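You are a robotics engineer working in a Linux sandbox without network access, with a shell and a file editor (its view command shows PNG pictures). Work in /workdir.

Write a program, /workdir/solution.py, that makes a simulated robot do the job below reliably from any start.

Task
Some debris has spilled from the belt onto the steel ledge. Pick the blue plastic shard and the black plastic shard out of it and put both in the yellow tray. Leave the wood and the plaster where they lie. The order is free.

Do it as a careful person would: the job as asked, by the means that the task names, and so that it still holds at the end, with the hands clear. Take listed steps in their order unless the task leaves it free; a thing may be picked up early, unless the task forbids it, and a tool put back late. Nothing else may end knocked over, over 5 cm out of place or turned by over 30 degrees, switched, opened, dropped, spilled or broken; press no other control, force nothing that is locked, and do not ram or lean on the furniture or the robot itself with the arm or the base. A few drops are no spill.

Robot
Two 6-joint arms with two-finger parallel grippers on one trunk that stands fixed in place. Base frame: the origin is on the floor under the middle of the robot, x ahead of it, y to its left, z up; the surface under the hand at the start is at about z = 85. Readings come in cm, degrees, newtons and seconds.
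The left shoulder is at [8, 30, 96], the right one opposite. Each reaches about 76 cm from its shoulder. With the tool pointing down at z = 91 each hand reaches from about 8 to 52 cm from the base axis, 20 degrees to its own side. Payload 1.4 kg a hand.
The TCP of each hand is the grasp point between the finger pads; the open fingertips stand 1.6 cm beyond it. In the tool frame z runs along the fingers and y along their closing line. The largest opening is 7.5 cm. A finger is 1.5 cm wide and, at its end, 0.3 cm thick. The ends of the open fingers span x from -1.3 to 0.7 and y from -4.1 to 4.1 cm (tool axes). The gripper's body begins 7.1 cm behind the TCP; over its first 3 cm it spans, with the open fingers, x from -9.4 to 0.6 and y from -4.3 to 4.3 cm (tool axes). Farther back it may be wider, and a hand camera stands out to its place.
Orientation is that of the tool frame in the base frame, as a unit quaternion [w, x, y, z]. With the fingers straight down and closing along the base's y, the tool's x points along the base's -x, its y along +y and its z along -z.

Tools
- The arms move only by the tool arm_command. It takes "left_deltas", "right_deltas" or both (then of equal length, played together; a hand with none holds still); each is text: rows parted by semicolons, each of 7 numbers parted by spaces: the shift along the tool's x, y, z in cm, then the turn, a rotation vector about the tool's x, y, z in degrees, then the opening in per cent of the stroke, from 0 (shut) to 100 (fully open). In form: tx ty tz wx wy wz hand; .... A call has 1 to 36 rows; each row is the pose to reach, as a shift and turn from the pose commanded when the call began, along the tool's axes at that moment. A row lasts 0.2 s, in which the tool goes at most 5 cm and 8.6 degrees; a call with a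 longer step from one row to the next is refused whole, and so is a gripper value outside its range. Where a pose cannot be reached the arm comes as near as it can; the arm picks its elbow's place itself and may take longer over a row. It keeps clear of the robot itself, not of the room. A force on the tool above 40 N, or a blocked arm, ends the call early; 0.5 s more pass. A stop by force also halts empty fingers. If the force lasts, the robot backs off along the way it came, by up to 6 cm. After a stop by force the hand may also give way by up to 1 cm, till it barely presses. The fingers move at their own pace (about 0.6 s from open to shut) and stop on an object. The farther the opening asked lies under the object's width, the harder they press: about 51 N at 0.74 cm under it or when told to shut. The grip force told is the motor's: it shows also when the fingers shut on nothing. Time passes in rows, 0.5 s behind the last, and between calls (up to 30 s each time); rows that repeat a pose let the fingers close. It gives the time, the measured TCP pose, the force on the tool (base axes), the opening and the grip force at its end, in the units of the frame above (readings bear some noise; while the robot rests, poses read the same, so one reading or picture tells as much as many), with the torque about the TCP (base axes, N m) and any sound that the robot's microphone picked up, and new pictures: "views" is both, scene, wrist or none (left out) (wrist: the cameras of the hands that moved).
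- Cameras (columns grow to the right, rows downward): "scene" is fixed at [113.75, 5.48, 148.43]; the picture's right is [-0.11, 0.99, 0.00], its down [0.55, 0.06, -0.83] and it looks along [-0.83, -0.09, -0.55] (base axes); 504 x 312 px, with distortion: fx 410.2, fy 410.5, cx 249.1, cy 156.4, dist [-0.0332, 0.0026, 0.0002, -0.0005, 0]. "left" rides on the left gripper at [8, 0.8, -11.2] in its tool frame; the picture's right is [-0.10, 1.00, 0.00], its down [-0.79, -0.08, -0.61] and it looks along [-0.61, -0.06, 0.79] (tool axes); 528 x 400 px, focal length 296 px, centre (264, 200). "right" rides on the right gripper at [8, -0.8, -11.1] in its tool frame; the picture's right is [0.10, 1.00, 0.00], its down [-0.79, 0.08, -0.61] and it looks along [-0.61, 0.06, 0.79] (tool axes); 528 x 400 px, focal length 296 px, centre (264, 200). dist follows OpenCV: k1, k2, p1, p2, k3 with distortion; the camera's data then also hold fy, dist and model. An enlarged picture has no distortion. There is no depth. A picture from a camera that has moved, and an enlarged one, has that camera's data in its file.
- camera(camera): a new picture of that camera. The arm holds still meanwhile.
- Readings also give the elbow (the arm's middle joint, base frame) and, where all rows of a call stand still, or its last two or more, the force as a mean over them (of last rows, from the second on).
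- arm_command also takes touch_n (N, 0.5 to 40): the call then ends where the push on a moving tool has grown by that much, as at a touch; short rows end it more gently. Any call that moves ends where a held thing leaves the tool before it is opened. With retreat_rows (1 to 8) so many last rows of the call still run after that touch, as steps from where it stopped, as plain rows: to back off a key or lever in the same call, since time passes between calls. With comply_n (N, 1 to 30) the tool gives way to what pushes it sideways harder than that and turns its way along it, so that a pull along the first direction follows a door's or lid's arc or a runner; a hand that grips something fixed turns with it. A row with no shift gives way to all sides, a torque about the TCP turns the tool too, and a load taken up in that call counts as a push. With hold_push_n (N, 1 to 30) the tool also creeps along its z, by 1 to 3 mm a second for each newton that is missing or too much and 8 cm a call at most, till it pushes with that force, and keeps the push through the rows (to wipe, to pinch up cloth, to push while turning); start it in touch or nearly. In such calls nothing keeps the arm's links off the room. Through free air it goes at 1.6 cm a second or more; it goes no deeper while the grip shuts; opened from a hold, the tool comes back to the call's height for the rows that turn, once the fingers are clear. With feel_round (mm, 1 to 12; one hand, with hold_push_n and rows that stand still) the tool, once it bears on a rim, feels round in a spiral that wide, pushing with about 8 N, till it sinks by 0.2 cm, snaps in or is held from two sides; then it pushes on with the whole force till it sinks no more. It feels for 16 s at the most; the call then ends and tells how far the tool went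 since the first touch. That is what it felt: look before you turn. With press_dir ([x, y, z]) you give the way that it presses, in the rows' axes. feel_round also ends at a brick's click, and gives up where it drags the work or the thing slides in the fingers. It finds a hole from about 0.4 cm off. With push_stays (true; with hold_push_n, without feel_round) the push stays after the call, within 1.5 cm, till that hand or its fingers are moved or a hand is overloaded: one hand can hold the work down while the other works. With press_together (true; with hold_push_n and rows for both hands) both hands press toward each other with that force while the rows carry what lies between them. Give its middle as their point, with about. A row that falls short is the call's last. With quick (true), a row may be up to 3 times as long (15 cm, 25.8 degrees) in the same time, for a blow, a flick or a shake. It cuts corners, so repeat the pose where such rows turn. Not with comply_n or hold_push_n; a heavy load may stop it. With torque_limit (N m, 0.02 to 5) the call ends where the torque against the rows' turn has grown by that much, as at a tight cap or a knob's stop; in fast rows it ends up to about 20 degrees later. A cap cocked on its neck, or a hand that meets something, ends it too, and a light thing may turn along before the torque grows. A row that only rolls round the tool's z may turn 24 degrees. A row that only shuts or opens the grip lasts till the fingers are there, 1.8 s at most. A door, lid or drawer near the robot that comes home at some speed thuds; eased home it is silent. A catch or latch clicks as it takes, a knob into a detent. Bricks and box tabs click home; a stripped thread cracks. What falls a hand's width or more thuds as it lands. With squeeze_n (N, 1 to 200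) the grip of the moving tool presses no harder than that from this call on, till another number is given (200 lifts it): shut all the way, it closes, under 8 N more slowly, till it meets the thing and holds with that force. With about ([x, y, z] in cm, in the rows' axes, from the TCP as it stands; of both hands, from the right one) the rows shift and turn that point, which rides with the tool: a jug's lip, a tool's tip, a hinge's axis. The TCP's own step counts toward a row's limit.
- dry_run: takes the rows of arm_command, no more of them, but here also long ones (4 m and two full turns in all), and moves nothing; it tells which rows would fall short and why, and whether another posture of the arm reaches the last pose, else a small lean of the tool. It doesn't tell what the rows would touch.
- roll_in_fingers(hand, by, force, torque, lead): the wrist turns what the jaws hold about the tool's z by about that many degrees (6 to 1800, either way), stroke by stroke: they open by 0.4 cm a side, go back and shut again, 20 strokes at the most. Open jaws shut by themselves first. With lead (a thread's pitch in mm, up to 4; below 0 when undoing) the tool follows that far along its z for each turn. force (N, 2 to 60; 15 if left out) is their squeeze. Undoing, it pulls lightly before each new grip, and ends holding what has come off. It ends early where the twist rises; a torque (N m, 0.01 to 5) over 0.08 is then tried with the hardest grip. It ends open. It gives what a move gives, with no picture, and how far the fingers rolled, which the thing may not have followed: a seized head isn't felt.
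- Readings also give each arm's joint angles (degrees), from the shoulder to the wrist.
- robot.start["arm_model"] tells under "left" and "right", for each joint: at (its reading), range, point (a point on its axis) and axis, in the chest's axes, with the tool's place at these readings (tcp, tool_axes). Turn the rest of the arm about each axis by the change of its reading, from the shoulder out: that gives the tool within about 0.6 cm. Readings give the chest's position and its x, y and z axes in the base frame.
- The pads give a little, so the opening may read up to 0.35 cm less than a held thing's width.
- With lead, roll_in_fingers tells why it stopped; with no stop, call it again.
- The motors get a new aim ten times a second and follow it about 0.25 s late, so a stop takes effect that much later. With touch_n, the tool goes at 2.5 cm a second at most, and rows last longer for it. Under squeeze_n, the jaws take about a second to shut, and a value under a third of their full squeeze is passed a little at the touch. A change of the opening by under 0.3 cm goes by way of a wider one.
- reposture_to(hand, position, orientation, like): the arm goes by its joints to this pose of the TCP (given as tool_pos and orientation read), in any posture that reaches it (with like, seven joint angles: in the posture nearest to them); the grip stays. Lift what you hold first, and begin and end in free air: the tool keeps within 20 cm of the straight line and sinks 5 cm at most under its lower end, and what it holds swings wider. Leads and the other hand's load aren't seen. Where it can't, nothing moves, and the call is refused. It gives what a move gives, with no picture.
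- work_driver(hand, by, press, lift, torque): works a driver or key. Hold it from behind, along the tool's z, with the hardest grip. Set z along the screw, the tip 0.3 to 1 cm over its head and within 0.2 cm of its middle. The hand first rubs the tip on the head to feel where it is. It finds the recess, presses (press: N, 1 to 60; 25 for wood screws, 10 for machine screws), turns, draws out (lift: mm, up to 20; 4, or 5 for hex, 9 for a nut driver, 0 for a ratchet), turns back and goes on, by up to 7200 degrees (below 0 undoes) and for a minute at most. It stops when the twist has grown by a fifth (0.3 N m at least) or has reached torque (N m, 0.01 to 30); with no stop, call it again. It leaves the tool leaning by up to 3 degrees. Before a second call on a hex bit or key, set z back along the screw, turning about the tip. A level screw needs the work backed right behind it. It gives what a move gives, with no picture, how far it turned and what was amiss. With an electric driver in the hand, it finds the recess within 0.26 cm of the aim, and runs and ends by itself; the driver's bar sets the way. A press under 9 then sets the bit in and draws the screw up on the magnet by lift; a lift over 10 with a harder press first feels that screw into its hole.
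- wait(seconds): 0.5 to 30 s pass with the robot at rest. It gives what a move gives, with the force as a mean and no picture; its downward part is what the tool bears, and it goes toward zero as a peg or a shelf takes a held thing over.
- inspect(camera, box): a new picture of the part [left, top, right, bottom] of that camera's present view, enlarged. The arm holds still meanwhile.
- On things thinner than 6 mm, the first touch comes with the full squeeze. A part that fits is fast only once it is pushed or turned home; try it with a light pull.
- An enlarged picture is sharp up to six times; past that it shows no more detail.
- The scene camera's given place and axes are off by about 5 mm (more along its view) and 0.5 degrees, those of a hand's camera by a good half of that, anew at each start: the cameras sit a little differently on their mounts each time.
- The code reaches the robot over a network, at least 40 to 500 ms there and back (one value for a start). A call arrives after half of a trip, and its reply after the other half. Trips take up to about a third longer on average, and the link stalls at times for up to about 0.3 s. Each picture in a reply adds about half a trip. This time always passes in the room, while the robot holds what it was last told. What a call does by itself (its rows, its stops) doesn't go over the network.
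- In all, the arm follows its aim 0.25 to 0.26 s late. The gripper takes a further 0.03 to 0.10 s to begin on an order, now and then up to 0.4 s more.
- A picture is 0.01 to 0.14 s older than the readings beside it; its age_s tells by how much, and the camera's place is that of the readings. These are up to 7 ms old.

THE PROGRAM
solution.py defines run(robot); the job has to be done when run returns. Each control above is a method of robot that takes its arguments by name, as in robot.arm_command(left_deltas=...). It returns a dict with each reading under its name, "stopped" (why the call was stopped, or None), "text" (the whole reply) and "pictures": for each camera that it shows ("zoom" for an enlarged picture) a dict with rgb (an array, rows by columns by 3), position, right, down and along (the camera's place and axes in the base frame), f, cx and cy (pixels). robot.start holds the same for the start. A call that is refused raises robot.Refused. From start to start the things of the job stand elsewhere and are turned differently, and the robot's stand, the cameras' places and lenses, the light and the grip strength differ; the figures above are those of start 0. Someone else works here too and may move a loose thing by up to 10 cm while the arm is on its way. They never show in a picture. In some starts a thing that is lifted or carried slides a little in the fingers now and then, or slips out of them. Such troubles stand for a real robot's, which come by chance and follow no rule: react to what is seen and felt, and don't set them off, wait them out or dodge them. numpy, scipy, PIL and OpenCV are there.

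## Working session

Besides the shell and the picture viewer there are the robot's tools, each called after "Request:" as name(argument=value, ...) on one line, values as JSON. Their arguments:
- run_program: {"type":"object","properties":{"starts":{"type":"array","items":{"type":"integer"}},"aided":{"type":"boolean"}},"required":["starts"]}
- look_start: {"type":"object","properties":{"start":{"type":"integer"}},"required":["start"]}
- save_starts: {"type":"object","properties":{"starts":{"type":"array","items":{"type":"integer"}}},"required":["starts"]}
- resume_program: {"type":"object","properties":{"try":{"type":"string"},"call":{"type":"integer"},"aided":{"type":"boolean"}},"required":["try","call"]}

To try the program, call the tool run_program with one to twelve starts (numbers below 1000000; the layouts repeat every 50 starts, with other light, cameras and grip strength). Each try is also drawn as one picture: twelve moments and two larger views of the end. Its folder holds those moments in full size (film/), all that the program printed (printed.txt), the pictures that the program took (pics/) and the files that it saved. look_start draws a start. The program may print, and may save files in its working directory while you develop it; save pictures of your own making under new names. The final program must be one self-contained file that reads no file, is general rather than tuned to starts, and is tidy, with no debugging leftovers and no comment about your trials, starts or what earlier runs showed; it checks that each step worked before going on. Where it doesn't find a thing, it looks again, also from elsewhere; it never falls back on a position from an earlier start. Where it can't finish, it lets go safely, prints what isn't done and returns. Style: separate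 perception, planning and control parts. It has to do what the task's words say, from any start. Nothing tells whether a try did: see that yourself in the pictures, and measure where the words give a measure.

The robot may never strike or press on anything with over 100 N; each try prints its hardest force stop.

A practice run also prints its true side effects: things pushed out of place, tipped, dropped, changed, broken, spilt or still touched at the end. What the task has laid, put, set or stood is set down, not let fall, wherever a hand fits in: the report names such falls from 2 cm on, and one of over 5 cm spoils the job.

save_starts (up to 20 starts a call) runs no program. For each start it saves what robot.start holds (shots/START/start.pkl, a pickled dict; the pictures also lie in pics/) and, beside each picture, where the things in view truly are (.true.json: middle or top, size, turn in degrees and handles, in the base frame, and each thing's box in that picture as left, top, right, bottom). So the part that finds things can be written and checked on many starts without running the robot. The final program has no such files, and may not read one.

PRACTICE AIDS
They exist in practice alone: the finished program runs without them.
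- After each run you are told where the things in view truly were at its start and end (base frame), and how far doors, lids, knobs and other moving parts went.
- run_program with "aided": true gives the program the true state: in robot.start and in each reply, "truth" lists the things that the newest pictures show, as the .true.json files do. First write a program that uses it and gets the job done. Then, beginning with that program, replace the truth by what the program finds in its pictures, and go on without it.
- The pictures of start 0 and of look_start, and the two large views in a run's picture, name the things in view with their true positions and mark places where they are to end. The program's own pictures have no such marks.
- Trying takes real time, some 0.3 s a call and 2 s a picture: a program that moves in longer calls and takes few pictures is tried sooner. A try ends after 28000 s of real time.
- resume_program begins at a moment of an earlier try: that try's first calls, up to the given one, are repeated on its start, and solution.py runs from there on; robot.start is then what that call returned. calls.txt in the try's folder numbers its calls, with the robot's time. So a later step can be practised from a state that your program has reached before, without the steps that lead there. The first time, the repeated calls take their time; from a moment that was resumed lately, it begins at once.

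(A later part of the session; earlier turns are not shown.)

```bash
cd /workdir && cat src/30_tray* src/35_shards* src/38_eyes*
```

```text
def tray_border(picture):
    """Pixels along the tray's own outline, or None if the picture shows too little of it."""
    def plausible(border):
        middle = picture.on_level(border.mean(axis=0), LEDGE_Z + TRAY_HEIGHT / 2)
        return (area(border) > 300 and np.all(middle > WORK_AREA[0] - 15)
                and np.all(middle < WORK_AREA[1] + 15))

    borders = [b for b in contours(opened(is_yellow(picture.smooth()), 2)) if plausible(b)]
    if not borders or area(borders[0]) < (8 * picture.focal / picture_range(picture)) ** 2:
        return None
    border = np.concatenate([b for b in borders if area(b) > 0.15 * area(borders[0])])
    outermost = polygon_distance(hull(border), border) > -2
    border = border[outermost & in_the_open(border, ~picture.hidden)]
    if len(border) < 40:
        return None
    return border[np.linspace(0, len(border) - 1, min(len(border), 70)).astype(int)].astype(float)


def picture_range(picture):
    """A generous guess of the camera's distance from the things on the ledge."""
    return max(50.0, np.linalg.norm(at_height(WORK_AREA.mean(axis=0), LEDGE_Z) - picture.position))


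def tray_misfit(solids, picture, border):
    """By how many pixels the border's points lie outside the tray's outline."""
    distances = [np.full(len(border), 300.0)]
    for solid in solids:
        ahead = solid[picture.depth(solid) > 1]
        if len(ahead) > 2:
            distances.append(polygon_distance(hull(picture.project(ahead)), border))
    return np.min(distances, axis=0) + 1.0      # the border's pixels lie just within the yellow


class Tracker:
    """Estimates the tray's pose together with the pose errors of the three cameras.

    The state holds the tray's x, y and yaw, and six numbers a camera. Each picture may also be
    a little off by itself.
    """
    SLOTS = {"scene": slice(3, 9), "left": slice(9, 15), "right": slice(15, 21)}
    UNKNOWN_TRAY = [30.0, 30.0, 90.0]
    SCENE_SPREAD, SCENE_WOBBLE = np.repeat([0.5, 0.7], 3), np.repeat([0.03, 0.05], 3)
    HAND_SPREAD, HAND_WOBBLE = np.repeat([3.5, 0.5], 3), np.repeat([0.7, 0.4], 3)

    def __init__(self):
        self.found = False
        self.state = np.zeros(21)
        self.wobble = {camera: np.zeros(6) for camera in self.SLOTS}
        self.spread = np.diag(np.r_[self.UNKNOWN_TRAY, self.SCENE_SPREAD,
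                                    self.HAND_SPREAD, self.HAND_SPREAD] ** 2)

    @property
    def tray(self):
        return Tray(self.state[:2].copy(), self.state[2]) if self.found else None

    def error(self, camera):
        """The camera's pose error at the place of its newest picture."""
        return self.state[self.SLOTS[camera]] + self.wobble[camera]

    def update(self, pictures):
        """Takes in pictures of one moment."""
        self.wobble.update((picture.camera, np.zeros(6)) for picture in pictures)
        sightings = [(p, b) for p in pictures if (b := tray_border(p)) is not None]
        if not sightings:
            return
        fits = [self.fit(sightings, self.state, self.spread)] if self.found else []
        if not fits or fits[0][1] < 0.75:
            loose = self.spread.copy()
            loose[:3] = loose[:, :3] = 0
            loose[:3, :3] = np.diag(self.UNKNOWN_TRAY) ** 2
            for guess in self.guesses(sightings):
                cost, *rest = self.fit(sightings, np.r_[guess, self.state[3:]], loose)
                fits.append((cost + 15, *rest))         # the tray is seldom moved
        _, agreement, state, spread = min(fits, key=lambda fit: fit[0])
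        if agreement > 0.55:
            self.found, self.state, self.spread = True, state[:21], spread[:21, :21]
            self.wobble.update(zip((p.camera for p, _ in sightings), state[21:].reshape(-1, 6)))

    def guesses(self, sightings):
        """The likeliest tray poses, by the outline's fit over a coarse set of them."""
        views = [(p.corrected(self.error(p.camera)), b) for p, b in sightings]
        picture, border = max(views, key=lambda view: view[0].camera == "scene")
        middle = centroid(hull(picture.on_level(border, LEDGE_Z + TRAY_HEIGHT / 2)))
        poses = [np.r_[middle + [x, y], yaw] for x in (-6, 0, 6) for y in (-6, 0, 6)
                 for yaw in range(0, 180, 20)]

        def misfit(pose):
            solids = Tray(pose[:2], pose[2]).solids()
            return sum(np.abs(tray_misfit(solids, p, b)).mean() * picture_range(p)
                       for p, b in views)

        best = sorted(poses, key=misfit)[:2]
        return best + [best[0] + [0, 0, 90]] + ([self.state[:3]] if self.found else [])

    def fit(self, sightings, prior, spread):
        """Robust Gauss-Newton. Gives cost, share of fitting points, new state and its spread."""
        size = len(prior)
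        wobble = [self.SCENE_WOBBLE if p.camera == "scene" else self.HAND_WOBBLE
                  for p, _ in sightings]
        belief = np.diag(np.r_[np.zeros(size), np.concatenate(wobble) ** -2.0])
        belief[:size, :size] = np.linalg.inv(spread)
        prior = np.r_[prior, np.zeros(6 * len(sightings))]
        state = prior.copy()
        for tolerance in (60, 40, 25, 15, 10, 6, 4, 2.5, 1.5, 1.5, 1.5):
            normal, slope = belief.copy(), belief @ (state - prior)
            cost, shares = (state - prior) @ slope, []
            solids = [Tray(pose[:2], pose[2]).solids()
                      for pose in state[:3] + np.r_[np.zeros((1, 3)), 0.01 * np.eye(3)]]
            for k, (picture, border) in enumerate(sightings):
                shared, own = self.SLOTS[picture.camera], slice(size + 6 * k, size + 6 * k + 6)
                error = state[shared] + state[own]
                view = picture.corrected(error)
                misfit = tray_misfit(solids[0], view, border)
                gain = np.zeros((len(state), len(border)))
                gain[:3] = [(tray_misfit(s, view, border) - misfit) / 0.01 for s in solids[1:]]
                gain[shared] = gain[own] = [
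                    (tray_misfit(solids[0], picture.corrected(error + step), border) - misfit)
                    / 0.01 for step in 0.01 * np.eye(6)]
                weight = 1 / (tolerance ** 2 + misfit ** 2)
                normal += gain @ (gain * weight).T
                slope += gain @ (weight * misfit)
                cost += np.log1p(np.minimum(np.abs(misfit) / tolerance, 10) ** 2).sum()
                shares.append(np.mean(np.abs(misfit) < 2.5))
            state = state - np.linalg.solve(normal, slope)
        return cost, np.mean(shares), state, np.linalg.inv(normal)


@dataclass(frozen=True)
class Sighting:
    """A shard as seen: its footprint, the level it lies on and what lies on and near it."""
    kind: Kind
    outline: np.ndarray
    level: float
    doubt: float = 0.0
    wood: np.ndarray = None
    clutter: np.ndarray = None

    @property
    def middle(self):
        return centroid(self.outline)

    def moved(self, move):
        """The sighting after a move of its points; the clutter goes along."""
        return replace(self, outline=move(self.outline), clutter=move(self.clutter),
                       wood=None if self.wood is None else move(self.wood))


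def shard_mask(view, kind):
    if kind.colour == "blue":
        mask = blueness(view.rgb) > 0.13
    else:
        light = view.rgb.max(axis=-1)
        size = np.ones((int(4.5 / view.step) | 1,) * 2, np.uint8)
        ground = cv2.morphologyEx(np.where(view.seen, light, 0), cv2.MORPH_CLOSE, size)
        mask = light < 0.58 * ground
    return opened(mask & view.seen, 0.12 / view.step)


def has_colour(view, blob, kind):
    """Whether a blob is of the shard's colour. Black takes on a little of the ground's tint,
    whereas dark wood is brown by itself."""
    core = view.mask_of(blob, -0.15)
    if not core.any():
        return False
    tint = blueness(view.rgb[core])
    if kind.colour == "blue":
        return np.median(tint) > 0.25
    ground = np.median(blueness(view.rgb[view.mask_of(blob, 1.0) & ~view.mask_of(blob, 0.3)]))
    return np.percentile(tint, 35) > 0.35 * ground - 0.13 and np.median(tint) < 0.25


def sharp_edges(view):
    """Mask of the edges of things, without those of soft shadows."""
    light = cv2.GaussianBlur(np.log(view.rgb + 15), (0, 0), 0.06 / view.step)
    slope = np.hypot(*np.gradient(light, view.step, axis=(0, 1))).max(axis=-1)
    return (slope > 0.75) & ~grown(~view.seen, 0.25 / view.step)


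def footprint(picture, silhouette, level, thickness):
    """The ground plan of a flat thing, from its silhouette on the level half-way up it."""
    pixels = picture.project(at_height(silhouette, level + thickness / 2))
    low, high = (np.float32(hull(picture.on_level(pixels, z))) for z in (level, level + thickness))
    size, both = cv2.intersectConvexConvex(low, high)
    return hull(both[:, 0]) if size > 0.3 * area(silhouette) else silhouette


def ground_doubt(view, rough, body, ring, kind):
    """How unlike plain ground a blob's surroundings are; None if they rule a shard out."""
    light = view.rgb.max(axis=-1)
    yellow = is_yellow(view.rgb)
    ground = ring & (yellow if yellow[ring].mean() > 0.8 else ~grown(yellow, 0.3 / view.step))
    if not ground.any():
        return None
    dim, bright = np.percentile(light[ground], [15, 85])
    if kind.colour == "black" and np.median(light[body]) > 0.48 * dim:
        return None
    if rough[ground].mean() > 0.3 or dim < 0.4 * bright:
        return None
    return 5 * rough[ground].mean() + 2 * (1 - dim / bright)


def find_shards(picture, kind, corners, level, step):
    """All wholly visible blobs of the shard's colour and size that lie on plain ground."""
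    view = TopView(picture, corners, level + kind.thickness / 2, step)
    rough = sharp_edges(view)
    sightings = []
    for border in contours(shard_mask(view, kind)):
        if area(border) * step ** 2 < 0.3 * kind.length * kind.width:
            break
        silhouette = hull(view.places(border))
        outline = footprint(picture, silhouette, level, kind.thickness)
        misfit = np.abs(np.array(extent(outline)) - [kind.length, kind.width])
        if np.any(misfit > [0.3 * kind.length, 1.3]) or in_the_open(border, view.seen).mean() < 0.97:
            continue
        body = view.mask_of(view.places(border))
        ring = view.mask_of(silhouette, 2.0) & ~view.mask_of(silhouette, 0.8) & view.seen
        if ring.any() and has_colour(view, view.places(border), kind):
            doubt = ground_doubt(view, rough, body, ring, kind)
            if doubt is not None:
                sightings.append(Sighting(kind, outline, level, doubt + misfit.sum()))
    return sorted(sightings, key=lambda sighting: sighting.doubt)


def wood_mask(view, shard):
    """Where the view is warmer in tint than the ground round the shard, but not yellow."""
    ring = view.mask_of(shard.outline, 1.5) & ~view.mask_of(shard.outline, 0.6) & view.seen
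    warm = blueness(view.rgb) < np.median(blueness(view.rgb[ring])) - 0.05
    return warm & view.seen & ~grown(is_yellow(view.rgb), 0.3 / view.step)


def find_wood(picture, shard):
    """The outline of a small piece of wood that lies on the shard, or None."""
    top = shard.level + shard.kind.thickness
    view = TopView(picture, around(shard.middle, 7), top + WOOD_THICKNESS, 0.02)
    light = view.rgb.max(axis=-1)
    over = view.mask_of(shard.outline, -0.15)
    wood = opened(wood_mask(view, shard) & (light > np.median(light[over])), 3)
    for border in contours(wood):
        outline = view.places(border)
        overlap = (view.mask_of(outline) & over).sum() * view.step ** 2
        if area(outline) > 0.6 and overlap > 0.1 and extent(outline)[0] < 5:
            return hull(outline)
    return None


def find_clutter(picture, shard):
    """Points on the borders of whatever lies round the shard, but for the tray and for dust."""
    view = TopView(picture, around(shard.middle, 12), shard.level + 0.3, 0.05)
    by_tray = grown(opened(is_yellow(view.rgb), 10), 2.5 / view.step)   # its shadow is sharp
    things = (sharp_edges(view) | opened(wood_mask(view, shard), 4)) & ~by_tray
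    things &= ~view.mask_of(shard.outline, 0.4 + 0.6 * shard.kind.thickness)
    if shard.wood is not None:
        things &= ~view.mask_of(shard.wood, 0.7)
    borders = [b[::4] for b in contours(things) if extent(b)[0] * view.step > 1.1]
    return view.places(np.concatenate(borders)) if borders else np.zeros((0, 2))


def best_supported(sightings):
    """The few places with the most and the least doubtful sightings, best first."""
    places = []
    while sightings and len(places) < 3:
        middles = np.array([sighting.middle for sighting in sightings])
        weights = np.array([1 / (0.5 + sighting.doubt) ** 2 for sighting in sightings])
        near = np.linalg.norm(middles[:, None] - middles, axis=-1) < 3
        group = near[np.argmax(near @ weights)]
        places.append(np.average(middles[group], axis=0, weights=weights[group]))
        sightings = [sighting for sighting, taken in zip(sightings, group) if not taken]
    return places


def study(picture, enlarged, shard):
    """The shard with the wood on it and the clutter round it."""
    sharper = find_shards(enlarged, shard.kind, around(shard.middle, 7), shard.level, 0.03)
    shard = sharper[0] if sharper else shard
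    shard = replace(shard, wood=find_wood(enlarged, shard))
    return replace(shard, clutter=find_clutter(picture, shard))


def refind(picture, shard):
    """Fits the known outline to what the fingers leave in view.

    Gives the small move that takes the outline there, as a function, or None if it has gone.
    """
    kind, middle = shard.kind, shard.middle
    view = TopView(picture, around(middle, 8), shard.level + kind.thickness / 2, 0.04)
    near = view.mask_of(shard.outline, 1.5)
    blobs = [b for b in contours(shard_mask(view, kind))
             if area(b) * view.step ** 2 > 0.15 and near[b[:, 1], b[:, 0]].mean() > 0.8
             and has_colour(view, view.places(b), kind)]
    if not blobs:
        return None
    cells = np.concatenate(blobs)
    cells = cells[(polygon_distance(hull(cells), cells) > -2) & in_the_open(cells, view.seen)]
    if len(cells) * view.step < 0.5 * kind.length:
        return None
    border = view.places(cells[::3])
    faces = [picture.project(at_height(shard.outline, shard.level + z)) for z in (0, kind.thickness)]
    silhouette = hull(picture.on_level(np.concatenate(faces), shard.level + kind.thickness / 2))

    def misfit(guess):
        shift, angle, scale = guess[:2], guess[2], guess[3]
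        back = (border - middle - shift) @ spin(angle) / (1 + scale) + middle
        return np.r_[polygon_distance(silhouette, back), guess * [0.05, 0.05, 0.004, 3]]

    guess = np.zeros(4)
    for loss, tolerance in (("soft_l1", 0.3), ("cauchy", 0.06)):
        guess = least_squares(misfit, guess, loss=loss, f_scale=tolerance,
                              x_scale=[1, 1, 15, 0.3]).x
    if np.mean(np.abs(misfit(guess)[:-4]) < 0.15) < 0.6 or abs(guess[2]) > 12:
        return None
    return lambda points: (points - middle) @ spin(guess[2]).T + middle + guess[:2]


class Eyes:
    """Turns the robot's replies into calibrated pictures, and keeps track of the tray."""

    def __init__(self, chains):
        self.chains = chains
        self.tracker = Tracker()
        self.mounts = {hand: Mount() for hand in chains}

    @property
    def tray(self):
        return self.tracker.tray

    def pictures(self, reply, calibrate):
        """The reply's pictures by camera. With calibrate they also update tray and arm models."""
        pictures = [Picture.read(camera, data) for camera, data in reply["pictures"].items()]
        for picture in pictures:
            if (hand := picture.camera) in self.mounts:
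                self.mounts[hand].update(picture, tool_reading(reply, hand), reply[f"{hand}_width"])
        pictures = [self.prepared(picture, reply) for picture in pictures]
        if calibrate:
            self.tracker.update(pictures)
            for hand, chain in self.chains.items():
                chain.error = self.tracker.error(hand)
        return {p.camera: p.corrected(self.tracker.error(p.camera)) for p in pictures}

    def enlarged(self, reply, hand, zoom):
        """The picture of an enlarged part of a hand's view, with the readings of `reply`."""
        picture = self.prepared(Picture.read(hand, zoom["pictures"]["zoom"]), reply)
        return picture.corrected(self.tracker.error(hand))

    def prepared(self, picture, reply):
        """The picture with the robot masked out and a hand's camera placed on its mount."""
        solids = []
        for hand, chain in self.chains.items():
            pose, opening = tool_reading(reply, hand), reply[f"{hand}_width"]
            _, _, joints, axes = chain.as_read(joint_reading(reply, hand)[None, chain.live])
            parts = pose.place(hand_parts(opening).reshape(-1, 8, 3))
            if hand == picture.camera:
                solids += list(parts[:-3])      # all but the wrist and the camera itself
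                picture = replace(picture, pivot=pose.position, hinges=axes[0, 3:],
                                  position=picture.position + pose.axes @ self.mounts[hand].shift)
            else:
                ball = 4.5 * np.r_[np.eye(3), -np.eye(3)]
                solids += [*parts, *(np.r_[a + ball, b + ball] for a, b in pairwise(joints[0]))]
        return replace(picture, hidden=picture.covering(solids, 5))


def tool_reading(reply, hand):
    w, x, y, z = reply[f"{hand}_orientation"]
    return Pose(np.array(reply[f"{hand}_tool_pos"], float),
                Rotation.from_quat([x, y, z, w]).as_matrix())


def joint_reading(reply, hand):
    return np.array(reply[f"{hand}_joint angles"], float)
```

```bash
cd /workdir && cat src/40_plan*
```

```text
# ================================================================================== planning

TRAVEL_Z = LEDGE_Z + TRAY_HEIGHT + 3.5          # height of the fingertips over the tray
ABOVE = 3.5                                     # the last and first way at a thing is upright
PITCHES = np.array([0, 8, 16, 24, 30, 35, 40, -10, -18, -25])
NARROW = 0.5                                    # the opening for looking and for sliding
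PARK = (33, 42, 104, 0, 10)                     # x, y, z, yaw and pitch of the left hand
SURVEYS = ([(35, 40, 104, 0, 10), (35, 22, 104, 0, 10), (46, 30, 102, 0, 10)],
           [(50, 24, 101, -45, 20), (40, 48, 102, 0, 10), (29, 30, 102, 0, 5)],
           [(50, 8, 101, 0, 20), (52, 40, 101, 0, 25), (29, 10, 102, 0, 5)])
IN_VIEW = np.array([1.8, 0.0, 9.9])             # seen whole above the fingers (tool frame)
CAMERA = np.array([8.0, 0.0, -11.2])


def station(hand, x, y, z, yaw, pitch):
    """A pose given for the left hand, mirrored for the right one."""
    return Pose(np.array([x, SIDES[hand] * y, z], float), tool_axes(SIDES[hand] * yaw, pitch))


def leant(axes, direction, angle):
    """Tool axes leant so that fingers that pointed down point toward this level direction."""
    return turn(angle * np.cross(unit(direction), UP)) @ axes if angle else axes


def shortfall(value, wanted):
    return np.maximum(np.subtract(wanted, value), 0)


def bite(polygon, yaw, offset):
    """How fingers that close across this yaw meet a polygon, offset from its middle.

    Gives the point between them, the width, the wedge angle that would squeeze the polygon out,
    and the angle by which closing would turn it.
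    """
    middle = centroid(polygon)
    local = (polygon - middle) @ spin(yaw)
    stations = offset + TIP_HALF_WIDTH * np.linspace(-0.8, 0.8, 3)
    a, b = local, np.roll(local, -1, axis=0)
    with np.errstate(divide="ignore", invalid="ignore"):
        share = (stations[:, None] - a[:, 0]) / (b[:, 0] - a[:, 0])
        crossings = a[:, 1] + share * (b[:, 1] - a[:, 1])
    crossed = (share >= 0) & (share <= 1)
    if not crossed.any(axis=1).all():
        return None
    sides = np.array([np.where(crossed, crossings, np.inf).min(axis=1),
                      np.where(crossed, crossings, -np.inf).max(axis=1)])
    slopes = np.degrees(np.arctan(np.diff(sides) / np.diff(stations)))
    bend = np.abs(np.diff(slopes)).min() / 2    # between two corners the polygon has no rest
    low, high = sides[0].min(), sides[1].max()
    wedge, skew = abs(np.diff(slopes.mean(axis=1))[0]) / 2, abs(slopes.mean()) + bend
    return middle + spin(yaw) @ [offset, (low + high) / 2], high - low, wedge, skew


def shard_bites(shard):
    """Bites across the shard near its middle, each as cost, yaw, point and width."""
    bites = []
    for yaw, share in product(range(-150, 151, 6), np.linspace(-0.35, 0.35, 11)):
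        offset = share * shard.kind.length
        if met := bite(shard.outline, yaw, offset):
            point, width, wedge, skew = met
            if width < STROKE - 1.8 and wedge < 22 and skew < 45:
                cost = 0.03 * wedge ** 2 + 0.012 * skew ** 2 + offset ** 2 + 0.01 * abs(yaw)
                bites.append((cost, yaw, point, width))
    return bites


def wood_bites(shard):
    """Bites across the wood in which a finger stands on the shard, so that this stays below."""
    bites = []
    for yaw in range(-150, 151, 5):
        here = []
        for offset in np.linspace(-0.4, 0.4, 9):
            if met := bite(shard.wood, yaw, offset):
                point, width, wedge, skew = met
                fingers = point + np.outer([1, -1], spin(yaw)[:, 1]) * (width / 2 + 0.7)
                footing = -polygon_distance(shard.outline, fingers).min()
                if footing > 0 and wedge < 25 and skew < 28:
                    cost = 0.03 * wedge ** 2 + 0.07 * skew ** 2 + 8 * offset ** 2
                    cost += 30 * shortfall(footing, 0.4) + 0.01 * abs(yaw)
                    here.append((cost, yaw, point, width))
        bites += sorted(here, key=lambda entry: entry[0])[:2]
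    return bites


def pitch_cost(pitch, steepest):
    return 4 * np.square(pitch / steepest) + 0.1 * shortfall(pitch, 0)


def low_points(pose, opening):
    """The parts of the hand that reach down among the debris, as seen from above."""
    points = pose.place(hand_points(opening))
    return points[points[:, 2] < pose.tip[2] + DEBRIS_HEIGHT + 0.2, :2]


def crowding(pose, opening, clutter):
    """Cost of the hand coming near the clutter."""
    distances = np.linalg.norm(low_points(pose, opening)[:, None] - clutter, axis=-1)
    return 40 * shortfall(distances.min(initial=9), 0.6)


def swept(polygon, shift):
    return hull(np.r_[polygon, polygon + shift])


@dataclass(frozen=True)
class Landing:
    """Where the fingertips come down, how wide they stand and by how much they may miss."""
    pose: Pose
    opening: float
    leeway: float
    cost: float
    slide: np.ndarray = None    # if given, they press on the shard and slide it by this much


class Planner:
    """Chooses poses and routes for one arm that are within reach and clear of the tray."""

    def __init__(self, chain, tray):
        self.chain, self.tray = chain, tray

    def gaps(self, places, frames, points):
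        """For each pose, how near the points (tool frame) come to the tray and to the debris."""
        cloud = places[:, None] + points @ frames.transpose(0, 2, 1)
        over_debris = cloud[..., 2].min(axis=1) - LEDGE_Z - DEBRIS_HEIGHT
        if self.tray is None:
            return np.full(len(places), np.inf), over_debris
        return self.tray.clearance(cloud).min(axis=1), over_debris

    def strain(self, poses, points, rise=ABOVE):
        """Cost of coming down to each pose: infinite out of reach or on the tray's walls."""
        gap = self.gaps(np.array([p.position for p in poses]), np.array([p.axes for p in poses]),
                        points)[0]
        room = np.where(gap > 0.3, np.inf, -1)
        for height in {rise, 0}:
            if len(left := np.flatnonzero(room > 2)):
                reach = self.chain.inverse([poses[k].shifted(height * UP) for k in left])[1]
                room[left] = np.minimum(room[left], reach)
        cost = 0.25 * shortfall(room, 7) ** 2 + 4 * shortfall(gap, 1.8) ** 2
        return np.where(room > 2, cost, np.inf)

    def views(self, target, yaws=range(-90, 91, 30)):
        """Poses that show the target's surroundings steeply and past the tray, best first."""
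        poses, costs = [], []
        for yaw, pitch, farther in product(yaws, (-10, 0, 10, 20, 30, 40), (0, 3, 6)):
            axes = tool_axes(yaw, pitch)
            sight = axes @ (IN_VIEW - CAMERA)
            pose = Pose(target - axes @ IN_VIEW - farther * unit(sight), axes)
            rays = np.linspace(circle(target, 4.5) + UP / 2, pose.place(CAMERA), 30)
            hidden = 0 if self.tray is None else (self.tray.clearance(rays) < 0).any(axis=0).mean()
            slant = np.degrees(np.arccos(-unit(sight)[2]))
            poses.append(pose)
            costs.append(0.2 * slant + 0.015 * abs(yaw) + 0.3 * farther + 25 * hidden)
        costs = costs + self.strain(poses, hand_points(NARROW), rise=0)
        return [poses[k] for k in np.argsort(costs) if np.isfinite(costs[k])]

    def landings(self, bites, surface, margin, clutter, steepest):
        """The best landing for each of the better bites, best first."""
        pitches, landings = PITCHES[np.abs(PITCHES) <= steepest], []
        for cost, yaw, point, width in sorted(bites, key=lambda entry: entry[0]):
            if len(landings) > 5 and cost > min(landing.cost for landing in landings):
                break
            opening = round(width + 2 * margin, 1)
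            poses = [Pose.with_tip(at_height(point, surface), tool_axes(yaw, pitch))
                     for pitch in pitches]
            costs = cost + self.strain(poses, hand_points(opening)) + pitch_cost(pitches, steepest)
            if np.isfinite(costs.min()):
                pose = poses[np.argmin(costs)]
                landings.append(Landing(pose, opening, max(margin - 0.3, 0.3),
                                        costs.min() + crowding(pose, opening, clutter)))
        return sorted(landings, key=lambda landing: landing.cost)

    def shard_landing(self, shard):
        """A grasp of the shard, or else a slide toward a place with a better grasp, or None."""
        bites = shard_bites(shard)
        options = self.landings(bites, shard.level, 0.9, shard.clutter, shard.kind.steepest)[:1]
        if not options or options[0].cost > 6:
            options += self.slides(shard, bites)
        if not options:
            options = self.landings(bites, shard.level, 0.9, shard.clutter, PITCHES.max())
        return min(options, key=lambda landing: landing.cost, default=None)

    def free_shifts(self, shard):
        """Level shifts along which the shard meets neither clutter nor tray."""
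        shifts = []
        for angle in range(0, 360, 20):
            for reach in (1.5, 3, 4.5, 6, 8, 10, 13):
                shift = reach * spin(angle)[0]
                clear = polygon_distance(swept(shard.outline, shift), shard.clutter)
                now = polygon_distance(shard.outline, shard.clutter)
                if (np.any(clear < np.minimum(0.7, now - 0.05))
                        or self.tray.outside(shard.outline + shift).min() < 0):
                    break
                shifts.append(shift)
        return shifts

    def slides(self, shard, bites):
        """Strokes that slide the shard toward where it is easy to grasp; costs include the grasp."""
        steepest, shifts = shard.kind.steepest, self.free_shifts(shard)
        by_yaw = {entry[1]: entry for entry in sorted(bites, key=lambda entry: -entry[0])}
        bites = sorted(by_yaw.values(), key=lambda entry: entry[0])[:8]
        if not shifts or not bites:
            return []
        goals = []
        for (cost, yaw, point, width), pitch in product(bites, (0, steepest / 2, steepest)):
            opening = round(width + 1.8, 1)
            poses = [Pose.with_tip(at_height(point + shift, shard.level), tool_axes(yaw, pitch))
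                     for shift in shifts]
            goals.append([cost + pitch_cost(pitch, steepest) + strain
                          + crowding(pose, opening, shard.clutter) if strain < 20 else np.inf
                          for pose, strain in zip(poses, self.strain(poses, hand_points(opening)))])
        totals = np.min(goals, axis=0) + 2 + 0.5 * np.linalg.norm(shifts, axis=1)
        strokes = [self.stroke(shard, shifts[k], totals[k])
                   for k in np.argsort(totals)[:4] if np.isfinite(totals[k])]
        return [stroke for stroke in strokes if np.isfinite(stroke.cost)]

    def stroke(self, shard, shift, cost):
        """The easiest way to slide the shard along the shift; the fingers creep on it meanwhile."""
        slide = unit(shift) * min(1.2 * np.linalg.norm(shift), 3 + shard.kind.width)
        tip = at_height(shard.middle - 0.1 * slide, shard.level + shard.kind.thickness)
        stances = list(product(range(-150, 151, 15), PITCHES))
        poses = [Pose.with_tip(tip, tool_axes(*stance)) for stance in stances]
        ends = [pose.shifted(at_height(slide, 0)) for pose in poses]
        strain = np.maximum(*(self.strain(some, hand_points(NARROW)) for some in (poses, ends)))
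        best = np.argmin(strain + [0.01 * abs(yaw) + pitch_cost(pitch, 50) for yaw, pitch in stances])
        return Landing(poses[best], NARROW, 0.4, cost + 0.3 * strain[best], slide)

    def wood_move(self, shard):
        """A grasp of the wood on the shard and the level shift that takes it off, or None."""
        top = shard.level + shard.kind.thickness
        grasps = self.landings(wood_bites(shard), top, 0.65, shard.clutter, PITCHES.max())
        needed = shard.outline                  # the room that the next step will take
        if (later := self.shard_landing(shard)) is not None:
            needed = (hull(low_points(later.pose, later.opening)) if later.slide is None
                      else swept(shard.outline, later.slide))
        moves = [move for grasp in grasps[:3] for move in self.wood_rests(shard, grasp, needed)]
        return min(moves, key=lambda move: move[0])[1:] if moves else None

    def wood_rests(self, shard, grasp, needed):
        """Short level shifts that take the wood clear of the shard, as cost, grasp and shift."""
        shifts = np.array([reach * spin(angle)[0] for reach in np.arange(1.0, 3.7, 0.2)
                           for angle in range(0, 360, 15)])

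        def gap(polygon):
            return np.minimum(polygon_distance(polygon, shard.wood + shifts[:, None]).min(axis=1),
                              polygon_distance(shard.wood, polygon - shifts[:, None]).min(axis=1))

        costs = grasp.cost + 6 * np.linalg.norm(shifts, axis=1)
        costs += 12 * shortfall(gap(shard.outline), 1.0) + 15 * shortfall(gap(needed), 0.9)
        clear = gap(shard.outline) > 0.5
        shifts, costs = shifts[clear], costs[clear]
        poses = [grasp.pose.shifted(at_height(shift, -shard.kind.thickness)) for shift in shifts]
        if not poses:
            return []
        costs += self.strain(poses, hand_points(grasp.opening))
        costs += [crowding(pose, grasp.opening, shard.clutter) + 20 * shortfall(
                      polygon_distance(shard.wood + shift, shard.clutter).min(initial=9), 0.4)
                  for pose, shift in zip(poses, shifts)]
        return [(cost, grasp, shift) for cost, shift in zip(costs, shifts) if np.isfinite(cost)]

    def run_up(self, pose, points):
        """A short level offset across the arm's reach, to the side with more room."""
        sides = np.outer([1, -1], unit(np.cross(UP, pose.tip - self.chain.points[0])))
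        return sides[np.argmax(self.gaps(pose.position + sides, pose.axes[None], points)[0])]

    def tray_place(self, held, load, others):
        """A pose that lays the load (tool frame) in the tray, apart from the others.

        If it can, the hand keeps the pitch of the pose `held`. A far tray calls for it to be
        turned aside and leant outward.
        """
        kept = round(np.degrees(np.arcsin(-held.axes[2, 0])))
        spots = np.array(list(product(np.linspace(-11, 11, 11), np.linspace(-6.6, 6.6, 7))))
        tips = at_height(self.tray.centre + spots @ spin(self.tray.yaw).T, TRAY_FLOOR_Z)
        tips = tips[np.argsort(np.linalg.norm(tips - self.chain.points[0], axis=1))[:45]]
        best = (np.inf, None)
        for leans, pitches in (((0,), (kept,)), ((0,), (0, 8, 16, 24, 32)), ((10, 20), (0, 12, 24))):
            poses, costs = [], []
            for tip, turned, lean, pitch in product(tips, range(-90, 91, 30), leans, pitches):
                outward = at_height(tip - self.chain.points[0], 0)
                yaw = round(np.degrees(np.arctan2(outward[1], outward[0]))) + turned
                poses.append(Pose.with_tip(tip, leant(tool_axes(yaw, pitch), outward, lean)))
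                costs.append(0.01 * abs(turned) + 0.15 * (lean + abs(pitch - kept))
                             + 0.2 * shortfall(self.tray.inside(tip), 9))
            laid = np.array([pose.place(load[::len(load) // 12 + 1]) for pose in poses])
            apart = np.linalg.norm(laid[:, :, None, :2] - others, axis=-1).min(axis=(1, 2), initial=9)
            costs += self.strain(poses, hand_points(4.0)) + shortfall(apart, 4) ** 2
            costs += shortfall(self.tray.inside(laid).min(axis=1), 3) ** 2
            best = min(best, (costs.min(), poses[np.argmin(costs)]), key=lambda pair: pair[0])
            if best[0] < 2.5:
                break
        if best[1] is None:
            raise Setback("no place in the tray is within reach")
        return best[1]

    def raised(self, pose):
        """A few poses at travel height over this one, leant outward if need be, nearest first."""
        outward = unit(at_height(pose.tip - self.chain.points[0], 0))
        tips = [at_height(pose.tip, max(pose.tip[2], TRAVEL_Z)) - inward * outward
                for inward in (0, 3, 7, 12)] + [pose.tip + 4 * UP]
        leans = (0, 8, 16, 26)
        poses = [Pose.with_tip(tip, leant(pose.axes, outward, lean)) for tip in tips for lean in leans]
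        usable = self.chain.inverse(poses)[1].reshape(len(tips), -1) > 2.5
        return [poses[k * len(leans) + row.argmax()] for k, row in enumerate(usable) if row.any()]

    def route(self, start, goal, points, park):
        """Joint angles of the corners of a clear way from the posture `start` to the pose `goal`."""
        here = Pose(*(part[0] for part in self.chain.forward(start[None])[:2]))
        angles, room = self.chain.inverse([goal, park, *self.raised(here), *self.raised(goal)])
        if room[0] < 0:
            raise Setback("a pose is out of reach")
        nodes = np.r_[[start], angles]
        first, second = np.triu_indices(len(nodes), 1)
        ways = np.linspace(nodes[first], nodes[second], 20, axis=1)
        places, frames, _, _ = self.chain.forward(ways.reshape(-1, 6))
        gaps = np.minimum(*self.gaps(places, frames, points)).reshape(len(first), -1)
        length = np.abs(nodes[first] - nodes[second]).max(axis=1)
        cost = 3 + length * (1 + 3 * (shortfall(gaps, 3) ** 2).mean(axis=1))
        least = min(0.8, gaps[0, 0], gaps[0, -1]) - 0.15
        graph = np.zeros((len(nodes),) * 2)
        graph[first, second] = np.where(gaps.min(axis=1) > least, cost, 0)
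        before = dijkstra(graph, directed=False, indices=1, return_predecessors=True)[1]
        if before[0] < 0:
            raise Setback("there is no clear way past the tray")
        corners = [0]
        while corners[-1] != 1:
            corners.append(before[corners[-1]])
        return nodes[corners]
```

```bash
cd /workdir && cat src/50_control* src/60_job*
```

```text
# =================================================================================== control

HOVER = 2.0
ARCH = 1.5              # the hand comes down by this much at the end of each small move


class Arm:
    """Moves one arm. `aim` is its commanded pose and `load` what it holds (tool frame)."""

    def __init__(self, robot, hand):
        self.robot, self.hand = robot, hand
        self.chain = Chain(robot.start, hand)
        self.reply = robot.start
        self.aim = tool_reading(self.reply, hand)
        self.opening = min(self.width, STROKE)
        self.load = None

    @property
    def width(self):
        return self.reply[f"{self.hand}_width"]

    @property
    def angles(self):
        return joint_reading(self.reply, self.hand)[self.chain.live]

    @property
    def pose(self):
        return self.chain.true_pose(tool_reading(self.reply, self.hand), self.angles)

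    @property
    def lag(self):
        """How far the fingertips stand above their aim."""
        return tool_reading(self.reply, self.hand).tip[2] - self.aim.tip[2]

    @property
    def points(self):
        """The outer points of the hand and its load (tool frame)."""
        points = hand_points(round(max(self.width, self.opening), 1))
        return points if self.load is None else np.r_[points, self.load]

    def play(self, aims, **options):
        """Commands these poses one after the other, and gives the last reply."""
        for first in range(0, len(aims), 36):
            batch = aims[first:first + 36]
            rows = [np.r_[self.aim.local(aim.position), turn_vector(self.aim.axes.T @ aim.axes),
                          100 * self.opening / STROKE] for aim in batch]
            text = ";".join(" ".join(f"{number:.3f}" for number in row) for row in rows)
            try:
                self.reply = self.robot.arm_command(**{f"{self.hand}_deltas": text}, **options)
            except self.robot.Refused as refusal:
                raise Setback(f"a move was refused: {refusal}") from refusal
            cut_short = self.reply["stopped"] or "out of reach" in self.reply["text"]
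            self.aim = tool_reading(self.reply, self.hand) if cut_short else batch[-1]
            if self.reply["stopped"]:
                raise Setback(f"a move was stopped: {self.reply['stopped']}")
        return self.reply

    def rest(self, views):
        return self.play([self.aim], views=views)

    def enlarge(self, picture, points):
        """Has the part of the hand's picture taken anew that shows these points."""
        pixels, size = picture.project(points), np.array(picture.rgb.shape[1::-1])
        box = np.clip([pixels.min(axis=0), pixels.max(axis=0)], 0, size)
        return self.robot.inspect(camera=self.hand, box=[int(edge) for edge in box.ravel()])

    def follow(self, corners):
        """Goes through these joint angles, evenly from one to the next."""
        aims = []
        for a, b in pairwise(corners):
            places = self.chain.as_read(np.linspace(a, b, 10))[0]
            length = np.linalg.norm(np.diff(places, axis=0), axis=1).sum()
            rows = int(max(length / 2.0, np.linalg.norm(b - a) / 4.5)) + 1
            steps = np.r_[np.linspace(a, b, rows + 1)[1:], [b]]
            aims += [Pose(*pair) for pair in zip(*self.chain.as_read(steps)[:2])]
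        self.play(aims)

    def glide(self, corners, step):
        """Moves the fingertips in straight lines through these aims, and stops at each."""
        aims = []
        for a, b in pairwise([self.aim, *corners]):
            shift, rotation = b.tip - a.tip, turn_vector(b.axes @ a.axes.T)
            rows = int(max(np.linalg.norm(shift) / step, np.linalg.norm(rotation) / 3)) + 1
            aims += [Pose.with_tip(a.tip + share * shift, turn(share * rotation) @ a.axes)
                     for share in np.r_[np.linspace(0, 1, rows + 1)[1:], 1]]
        self.play(aims)

    def shift(self, shift, step=0.5):
        self.glide([self.aim.shifted(shift)], step)

    def miss(self, target):
        """The level shift and the turn that would take the fingertips to the target."""
        pose = self.pose
        return at_height(target.tip - pose.tip, 0), turn_vector(target.axes @ pose.axes.T)

    def hop(self, target, run_up):
        """Moves the fingertips to the target in an arch.

        Each hop ends the same way, so that the joints' friction leaves the hand off its aim by
        the same amount, and the next hop can allow for that.
        """
        shift, rotation = self.miss(target)
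        if np.linalg.norm(shift) > 6 or np.linalg.norm(rotation) > 15:
            raise Setback("the hand did not get to its place")
        rise = target.tip[2] - self.pose.tip[2] + self.lag
        goal = Pose.with_tip(self.aim.tip + shift + rise * UP, turn(rotation) @ self.aim.axes)
        top = goal.shifted(ARCH * UP)
        self.glide([self.aim.shifted((rise + ARCH) * UP), top.shifted(run_up), top, goal], 0.8)

    def steer(self, target, run_up):
        """Hops till the fingertips stand over the target."""
        for _ in range(3):
            shift, rotation = self.miss(target)
            if np.linalg.norm(shift) < 0.15 and np.linalg.norm(rotation) < 1:
                return
            self.hop(target, run_up)

    def lift(self):
        self.shift((ABOVE + self.lag + 0.5) * UP, step=0.8)

    def lower(self, expected, lowest):
        """Lowers the fingertips till they rest on something or reach `lowest`. Tells if they rest."""
        if (height := self.pose.tip[2] - expected - 0.4) > 0:
            self.shift(-height * UP)
        heights = [self.pose.tip[2]]
        while heights[-1] > lowest:
            self.shift(-0.35 * UP)
            heights.append(self.pose.tip[2])
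            if len(heights) > 2 and heights[-3] - heights[-1] < 0.25 or self.lag > 2.2:
                return True
        return False

    def touch_down(self, expected):
        """Sets the fingertips down lightly, and gives their height."""
        if not self.lower(expected, expected - 2):
            raise Setback("the fingers found no ground")
        return self.pose.tip[2]

    def set_fingers(self, opening, **options):
        self.opening = float(np.clip(opening, 0, STROKE))
        self.play([self.aim] * 3, **options)

    def grip(self, outline, force):
        """Closes on a thing whose outline (base frame) lies at the fingertips."""
        self.load = self.pose.local(at_height(outline, self.pose.tip[2]))
        self.set_fingers(0, squeeze_n=force)
        self.check_hold()

    def check_hold(self):
        if self.width < 0.4:
            self.load = None
            raise Setback("the fingers hold nothing")

    def set_down(self, level, doubt):
        """Lowers the load on to a level that is known within `doubt`, lets it go and draws back."""
        self.lower(level, level + 0.1 - doubt)
        self.check_hold()
        self.set_fingers(self.width + 0.9)
        self.load = None
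        self.lift()


# ======================================================================================= job

SHARD_SQUEEZE, WOOD_SQUEEZE = 16, 10
PRESS = 0.7             # the aim goes this much deeper to keep the fingertips on the ground
TRIES = 14              # steps, good or bad, that may be spent on one shard


class Job:
    def __init__(self, robot):
        self.arms = {hand: Arm(robot, hand) for hand in SIDES}
        self.eyes = Eyes({hand: arm.chain for hand, arm in self.arms.items()})
        self.eyes.pictures(robot.start, calibrate=False)
        self.eyes.pictures({**robot.start, "pictures": {"scene": robot.start["pictures"]["scene"]}},
                           calibrate=True)
        self.busy = set(SIDES)                          # hands that are not parked
        self.surveys = cycle(SURVEYS)
        self.leads = {kind: [] for kind in SHARDS}      # where to look next, likeliest first
        self.laid = {}                                  # outlines of the shards in the tray
        self.confirmed = set()                          # seen there since the last one was laid
        self.picked_at = None

    def run(self):
        steps = dict.fromkeys(SHARDS, 0)
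        while due := [k for k in SHARDS if k not in self.confirmed and steps[k] < TRIES]:
            kind = min(due, key=lambda k: steps[k] // 4)
            steps[kind] += 1
            try:
                self.advance(kind)
            except Setback as setback:
                print(f"{kind.colour} shard: {setback}")
                self.free_hands()
        for arm in self.arms.values():
            try:
                self.park(arm)
            except Setback as setback:
                print(f"not done: the {arm.hand} hand is not parked, as {setback}")
        for kind in SHARDS:
            print(f"the {kind.colour} shard lies in the tray" if kind in self.confirmed
                  else f"not done: the {kind.colour} shard was not seen in the tray")

    def advance(self, kind):
        """Looks at a shard and takes the next step that its state calls for."""
        arm, shard = self.locate(kind)
        if self.eyes.tray is None:
            self.leads[kind] = []
            raise Setback("the tray has not been found")
        if self.eyes.tray.inside(shard.middle) > 0:
            self.laid[kind] = shard.outline
            self.confirmed.add(kind)
            return
        if shard.wood is not None:
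            self.move_wood_off(arm, shard)
            return
        self.laid.pop(kind, None)
        landing = self.planner(arm).shard_landing(shard)
        if landing is None:
            raise Setback("there is no way to grasp it")
        if landing.slide is None:
            self.put_in_tray(arm, shard, landing)
        else:
            self.slide(arm, shard, landing)

    # ------------------------------------------------------------------------------ moving about

    def planner(self, arm):
        return Planner(arm.chain, self.eyes.tray)

    def go(self, arm, goal):
        park = station(arm.hand, *PARK)
        arm.follow(self.planner(arm).route(arm.angles, goal, arm.points, park))
        if arm.load is not None:
            arm.check_hold()

    def park(self, arm):
        if arm.hand in self.busy:
            self.go(arm, station(arm.hand, *PARK))
            self.busy.remove(arm.hand)

    def engage(self, hand):
        """Gives the arm of this hand, with the other one out of its way."""
        for other in self.busy - {hand}:
            self.park(self.arms[other])
        self.busy.add(hand)
        return self.arms[hand]

    def free_hands(self):
        """After a setback: puts back what is still held, and lifts the hands off the ground."""
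        for hand in self.busy:
            arm = self.arms[hand]
            try:
                if arm.load is not None:
                    arm.check_hold()
                    self.go(arm, self.picked_at.shifted(ABOVE * UP))
                    arm.set_down(self.picked_at.tip[2], 0.5)
            except Setback as setback:
                print(f"{hand} hand: {setback}")
            try:
                if arm.pose.tip[2] < LEDGE_Z + ABOVE - 1:
                    arm.lift()
            except Setback as setback:
                print(f"{hand} hand: {setback}")

    # ----------------------------------------------------------------------------------- looking

    def look_from(self, arm, pose):
        """Pictures by the scene camera and by the hand, whose fingers are kept out of the way."""
        arm.opening = NARROW
        self.go(arm, pose)
        return self.eyes.pictures(arm.rest("both"), calibrate=True)

    def survey(self):
        """Looks over the ledge with each hand, from other places each time, and notes leads."""
        stations, pictures = next(self.surveys), []
        for hand in SIDES:
            arm = self.engage(hand)
            for numbers in stations:
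                for pose in self.planner(arm).raised(station(hand, *numbers))[:1]:
                    pictures += self.look_from(arm, pose).values()
        for kind in SHARDS:
            found = [shard for picture in pictures
                     for shard in find_shards(picture, kind, WORK_AREA, LEDGE_Z, 0.1)]
            self.leads[kind] = best_supported(found)

    def locate(self, kind):
        """A close look at a shard, and the arm that took it."""
        if not self.leads[kind]:
            self.survey()
        while self.leads[kind]:
            place = self.leads[kind].pop(0)
            near_middle = abs(place[1]) < 8 and len(self.busy) == 1
            arm = self.engage(min(self.busy) if near_middle else "left" if place[1] > 0 else "right")
            if (shard := self.examine(arm, kind, place)) is not None:
                self.leads[kind].insert(0, shard.middle)
                return arm, shard
        raise Setback("it is not to be seen")

    def examine(self, arm, kind, place):
        """The shard near this place, seen from close by and from another side if need be."""
        for yaws in ((-60, -30, 0, 30, 60), (-90, -60, 0), (0, 60, 90)):
            for view in self.planner(arm).views(at_height(place, LEDGE_Z), yaws)[:1]:
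                picture = self.look_from(arm, view)[arm.hand]
                for shard in find_shards(picture, kind, around(place, 15), LEDGE_Z, 0.05)[:1]:
                    if np.linalg.norm(shard.middle - place) < 3:
                        zoom = arm.enlarge(picture, circle(shard.middle, kind.length / 2 + 2.5))
                        return study(picture, self.eyes.enlarged(arm.reply, arm.hand, zoom), shard)
                    place = shard.middle
        return None

    def track(self, arm, shard, target, calibrate=False):
        """Finds the shard between the fingers again, and moves the target along with it."""
        tray = self.eyes.tray
        picture = self.eyes.pictures(arm.rest("both" if calibrate else "wrist"), calibrate)[arm.hand]
        if self.eyes.tray.offset(tray) > 1.2:
            raise Setback("the tray has been moved")
        move = refind(picture, shard)
        if move is None:
            raise Setback("it is no longer where it was")
        return shard.moved(move), target.shifted(at_height(move(target.tip[:2]) - target.tip[:2], 0))

    # ---------------------------------------------------------------------------------- handling

    def home_in(self, arm, shard, landing):
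        """Sets the fingertips down as planned. Gives the shard as seen from there."""
        target, arm.opening = landing.pose, landing.opening
        run_up = self.planner(arm).run_up(target, arm.points)
        self.go(arm, target.shifted(ABOVE * UP))
        shard, target = self.track(arm, shard, target, calibrate=True)
        arm.hop(target.shifted(HOVER * UP), run_up)
        shard, target = self.track(arm, shard, target)
        arm.steer(target.shifted(HOVER * UP), run_up)
        for _ in range(4):
            rise = arm.touch_down(target.tip[2]) - target.tip[2]
            shard, target = self.track(arm, replace(shard, level=shard.level + rise),
                                       target.shifted(rise * UP))
            across = target.axes[:, 1]
            if np.abs(arm.miss(target)[0] @ np.c_[across, np.cross(across, UP)]).max() < landing.leeway:
                self.picked_at = arm.pose
                return shard
            arm.hop(target.shifted(HOVER * UP), run_up)
        raise Setback("the fingers do not come down where they should")

    def move_wood_off(self, arm, shard):
        """Lifts the wood off the shard and lays it just beside it, unturned."""
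        if (move := self.planner(arm).wood_move(shard)) is None:
            raise Setback("there is no way to take the wood off it")
        grasp, aside = move
        shard = self.home_in(arm, shard, grasp)
        arm.grip(shard.wood, WOOD_SQUEEZE)
        arm.hop(self.picked_at.shifted(at_height(aside, 0.7)),
                self.planner(arm).run_up(grasp.pose, hand_points(grasp.opening)))
        arm.set_down(shard.level, 0.0)

    def slide(self, arm, shard, landing):
        """Presses lightly on the shard and draws it along the ledge."""
        self.home_in(arm, shard, landing)
        arm.shift(-PRESS * UP)
        arm.shift(at_height(landing.slide, 0))
        self.leads[shard.kind].insert(0, arm.pose.tip[:2])
        arm.lift()

    def put_in_tray(self, arm, shard, grasp):
        kind = shard.kind
        shard = self.home_in(arm, shard, grasp)
        arm.shift(-PRESS * UP)
        arm.grip(shard.outline, SHARD_SQUEEZE)
        try:
            arm.lift()
            place = self.tray_place(arm)
            for _ in range(3):
                tray = self.eyes.tray
                self.go(arm, self.planner(arm).raised(place)[0])
                self.eyes.pictures(arm.rest("both"), calibrate=True)
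                if self.eyes.tray.offset(tray) < 1.2:
                    break
                place = self.tray_place(arm)
            self.go(arm, place.shifted(ABOVE * UP))
            self.laid[kind] = place.place(arm.load)[:, :2]
            self.confirmed.clear()
            arm.set_down(place.tip[2], 1.5)
        finally:
            self.leads[kind] = [arm.pose.tip[:2], shard.middle]

    def tray_place(self, arm):
        others = np.concatenate([np.zeros((0, 2)), *self.laid.values()])
        return self.planner(arm).tray_place(self.picked_at, arm.load, others)


def run(robot):
    Job(robot).run()
```

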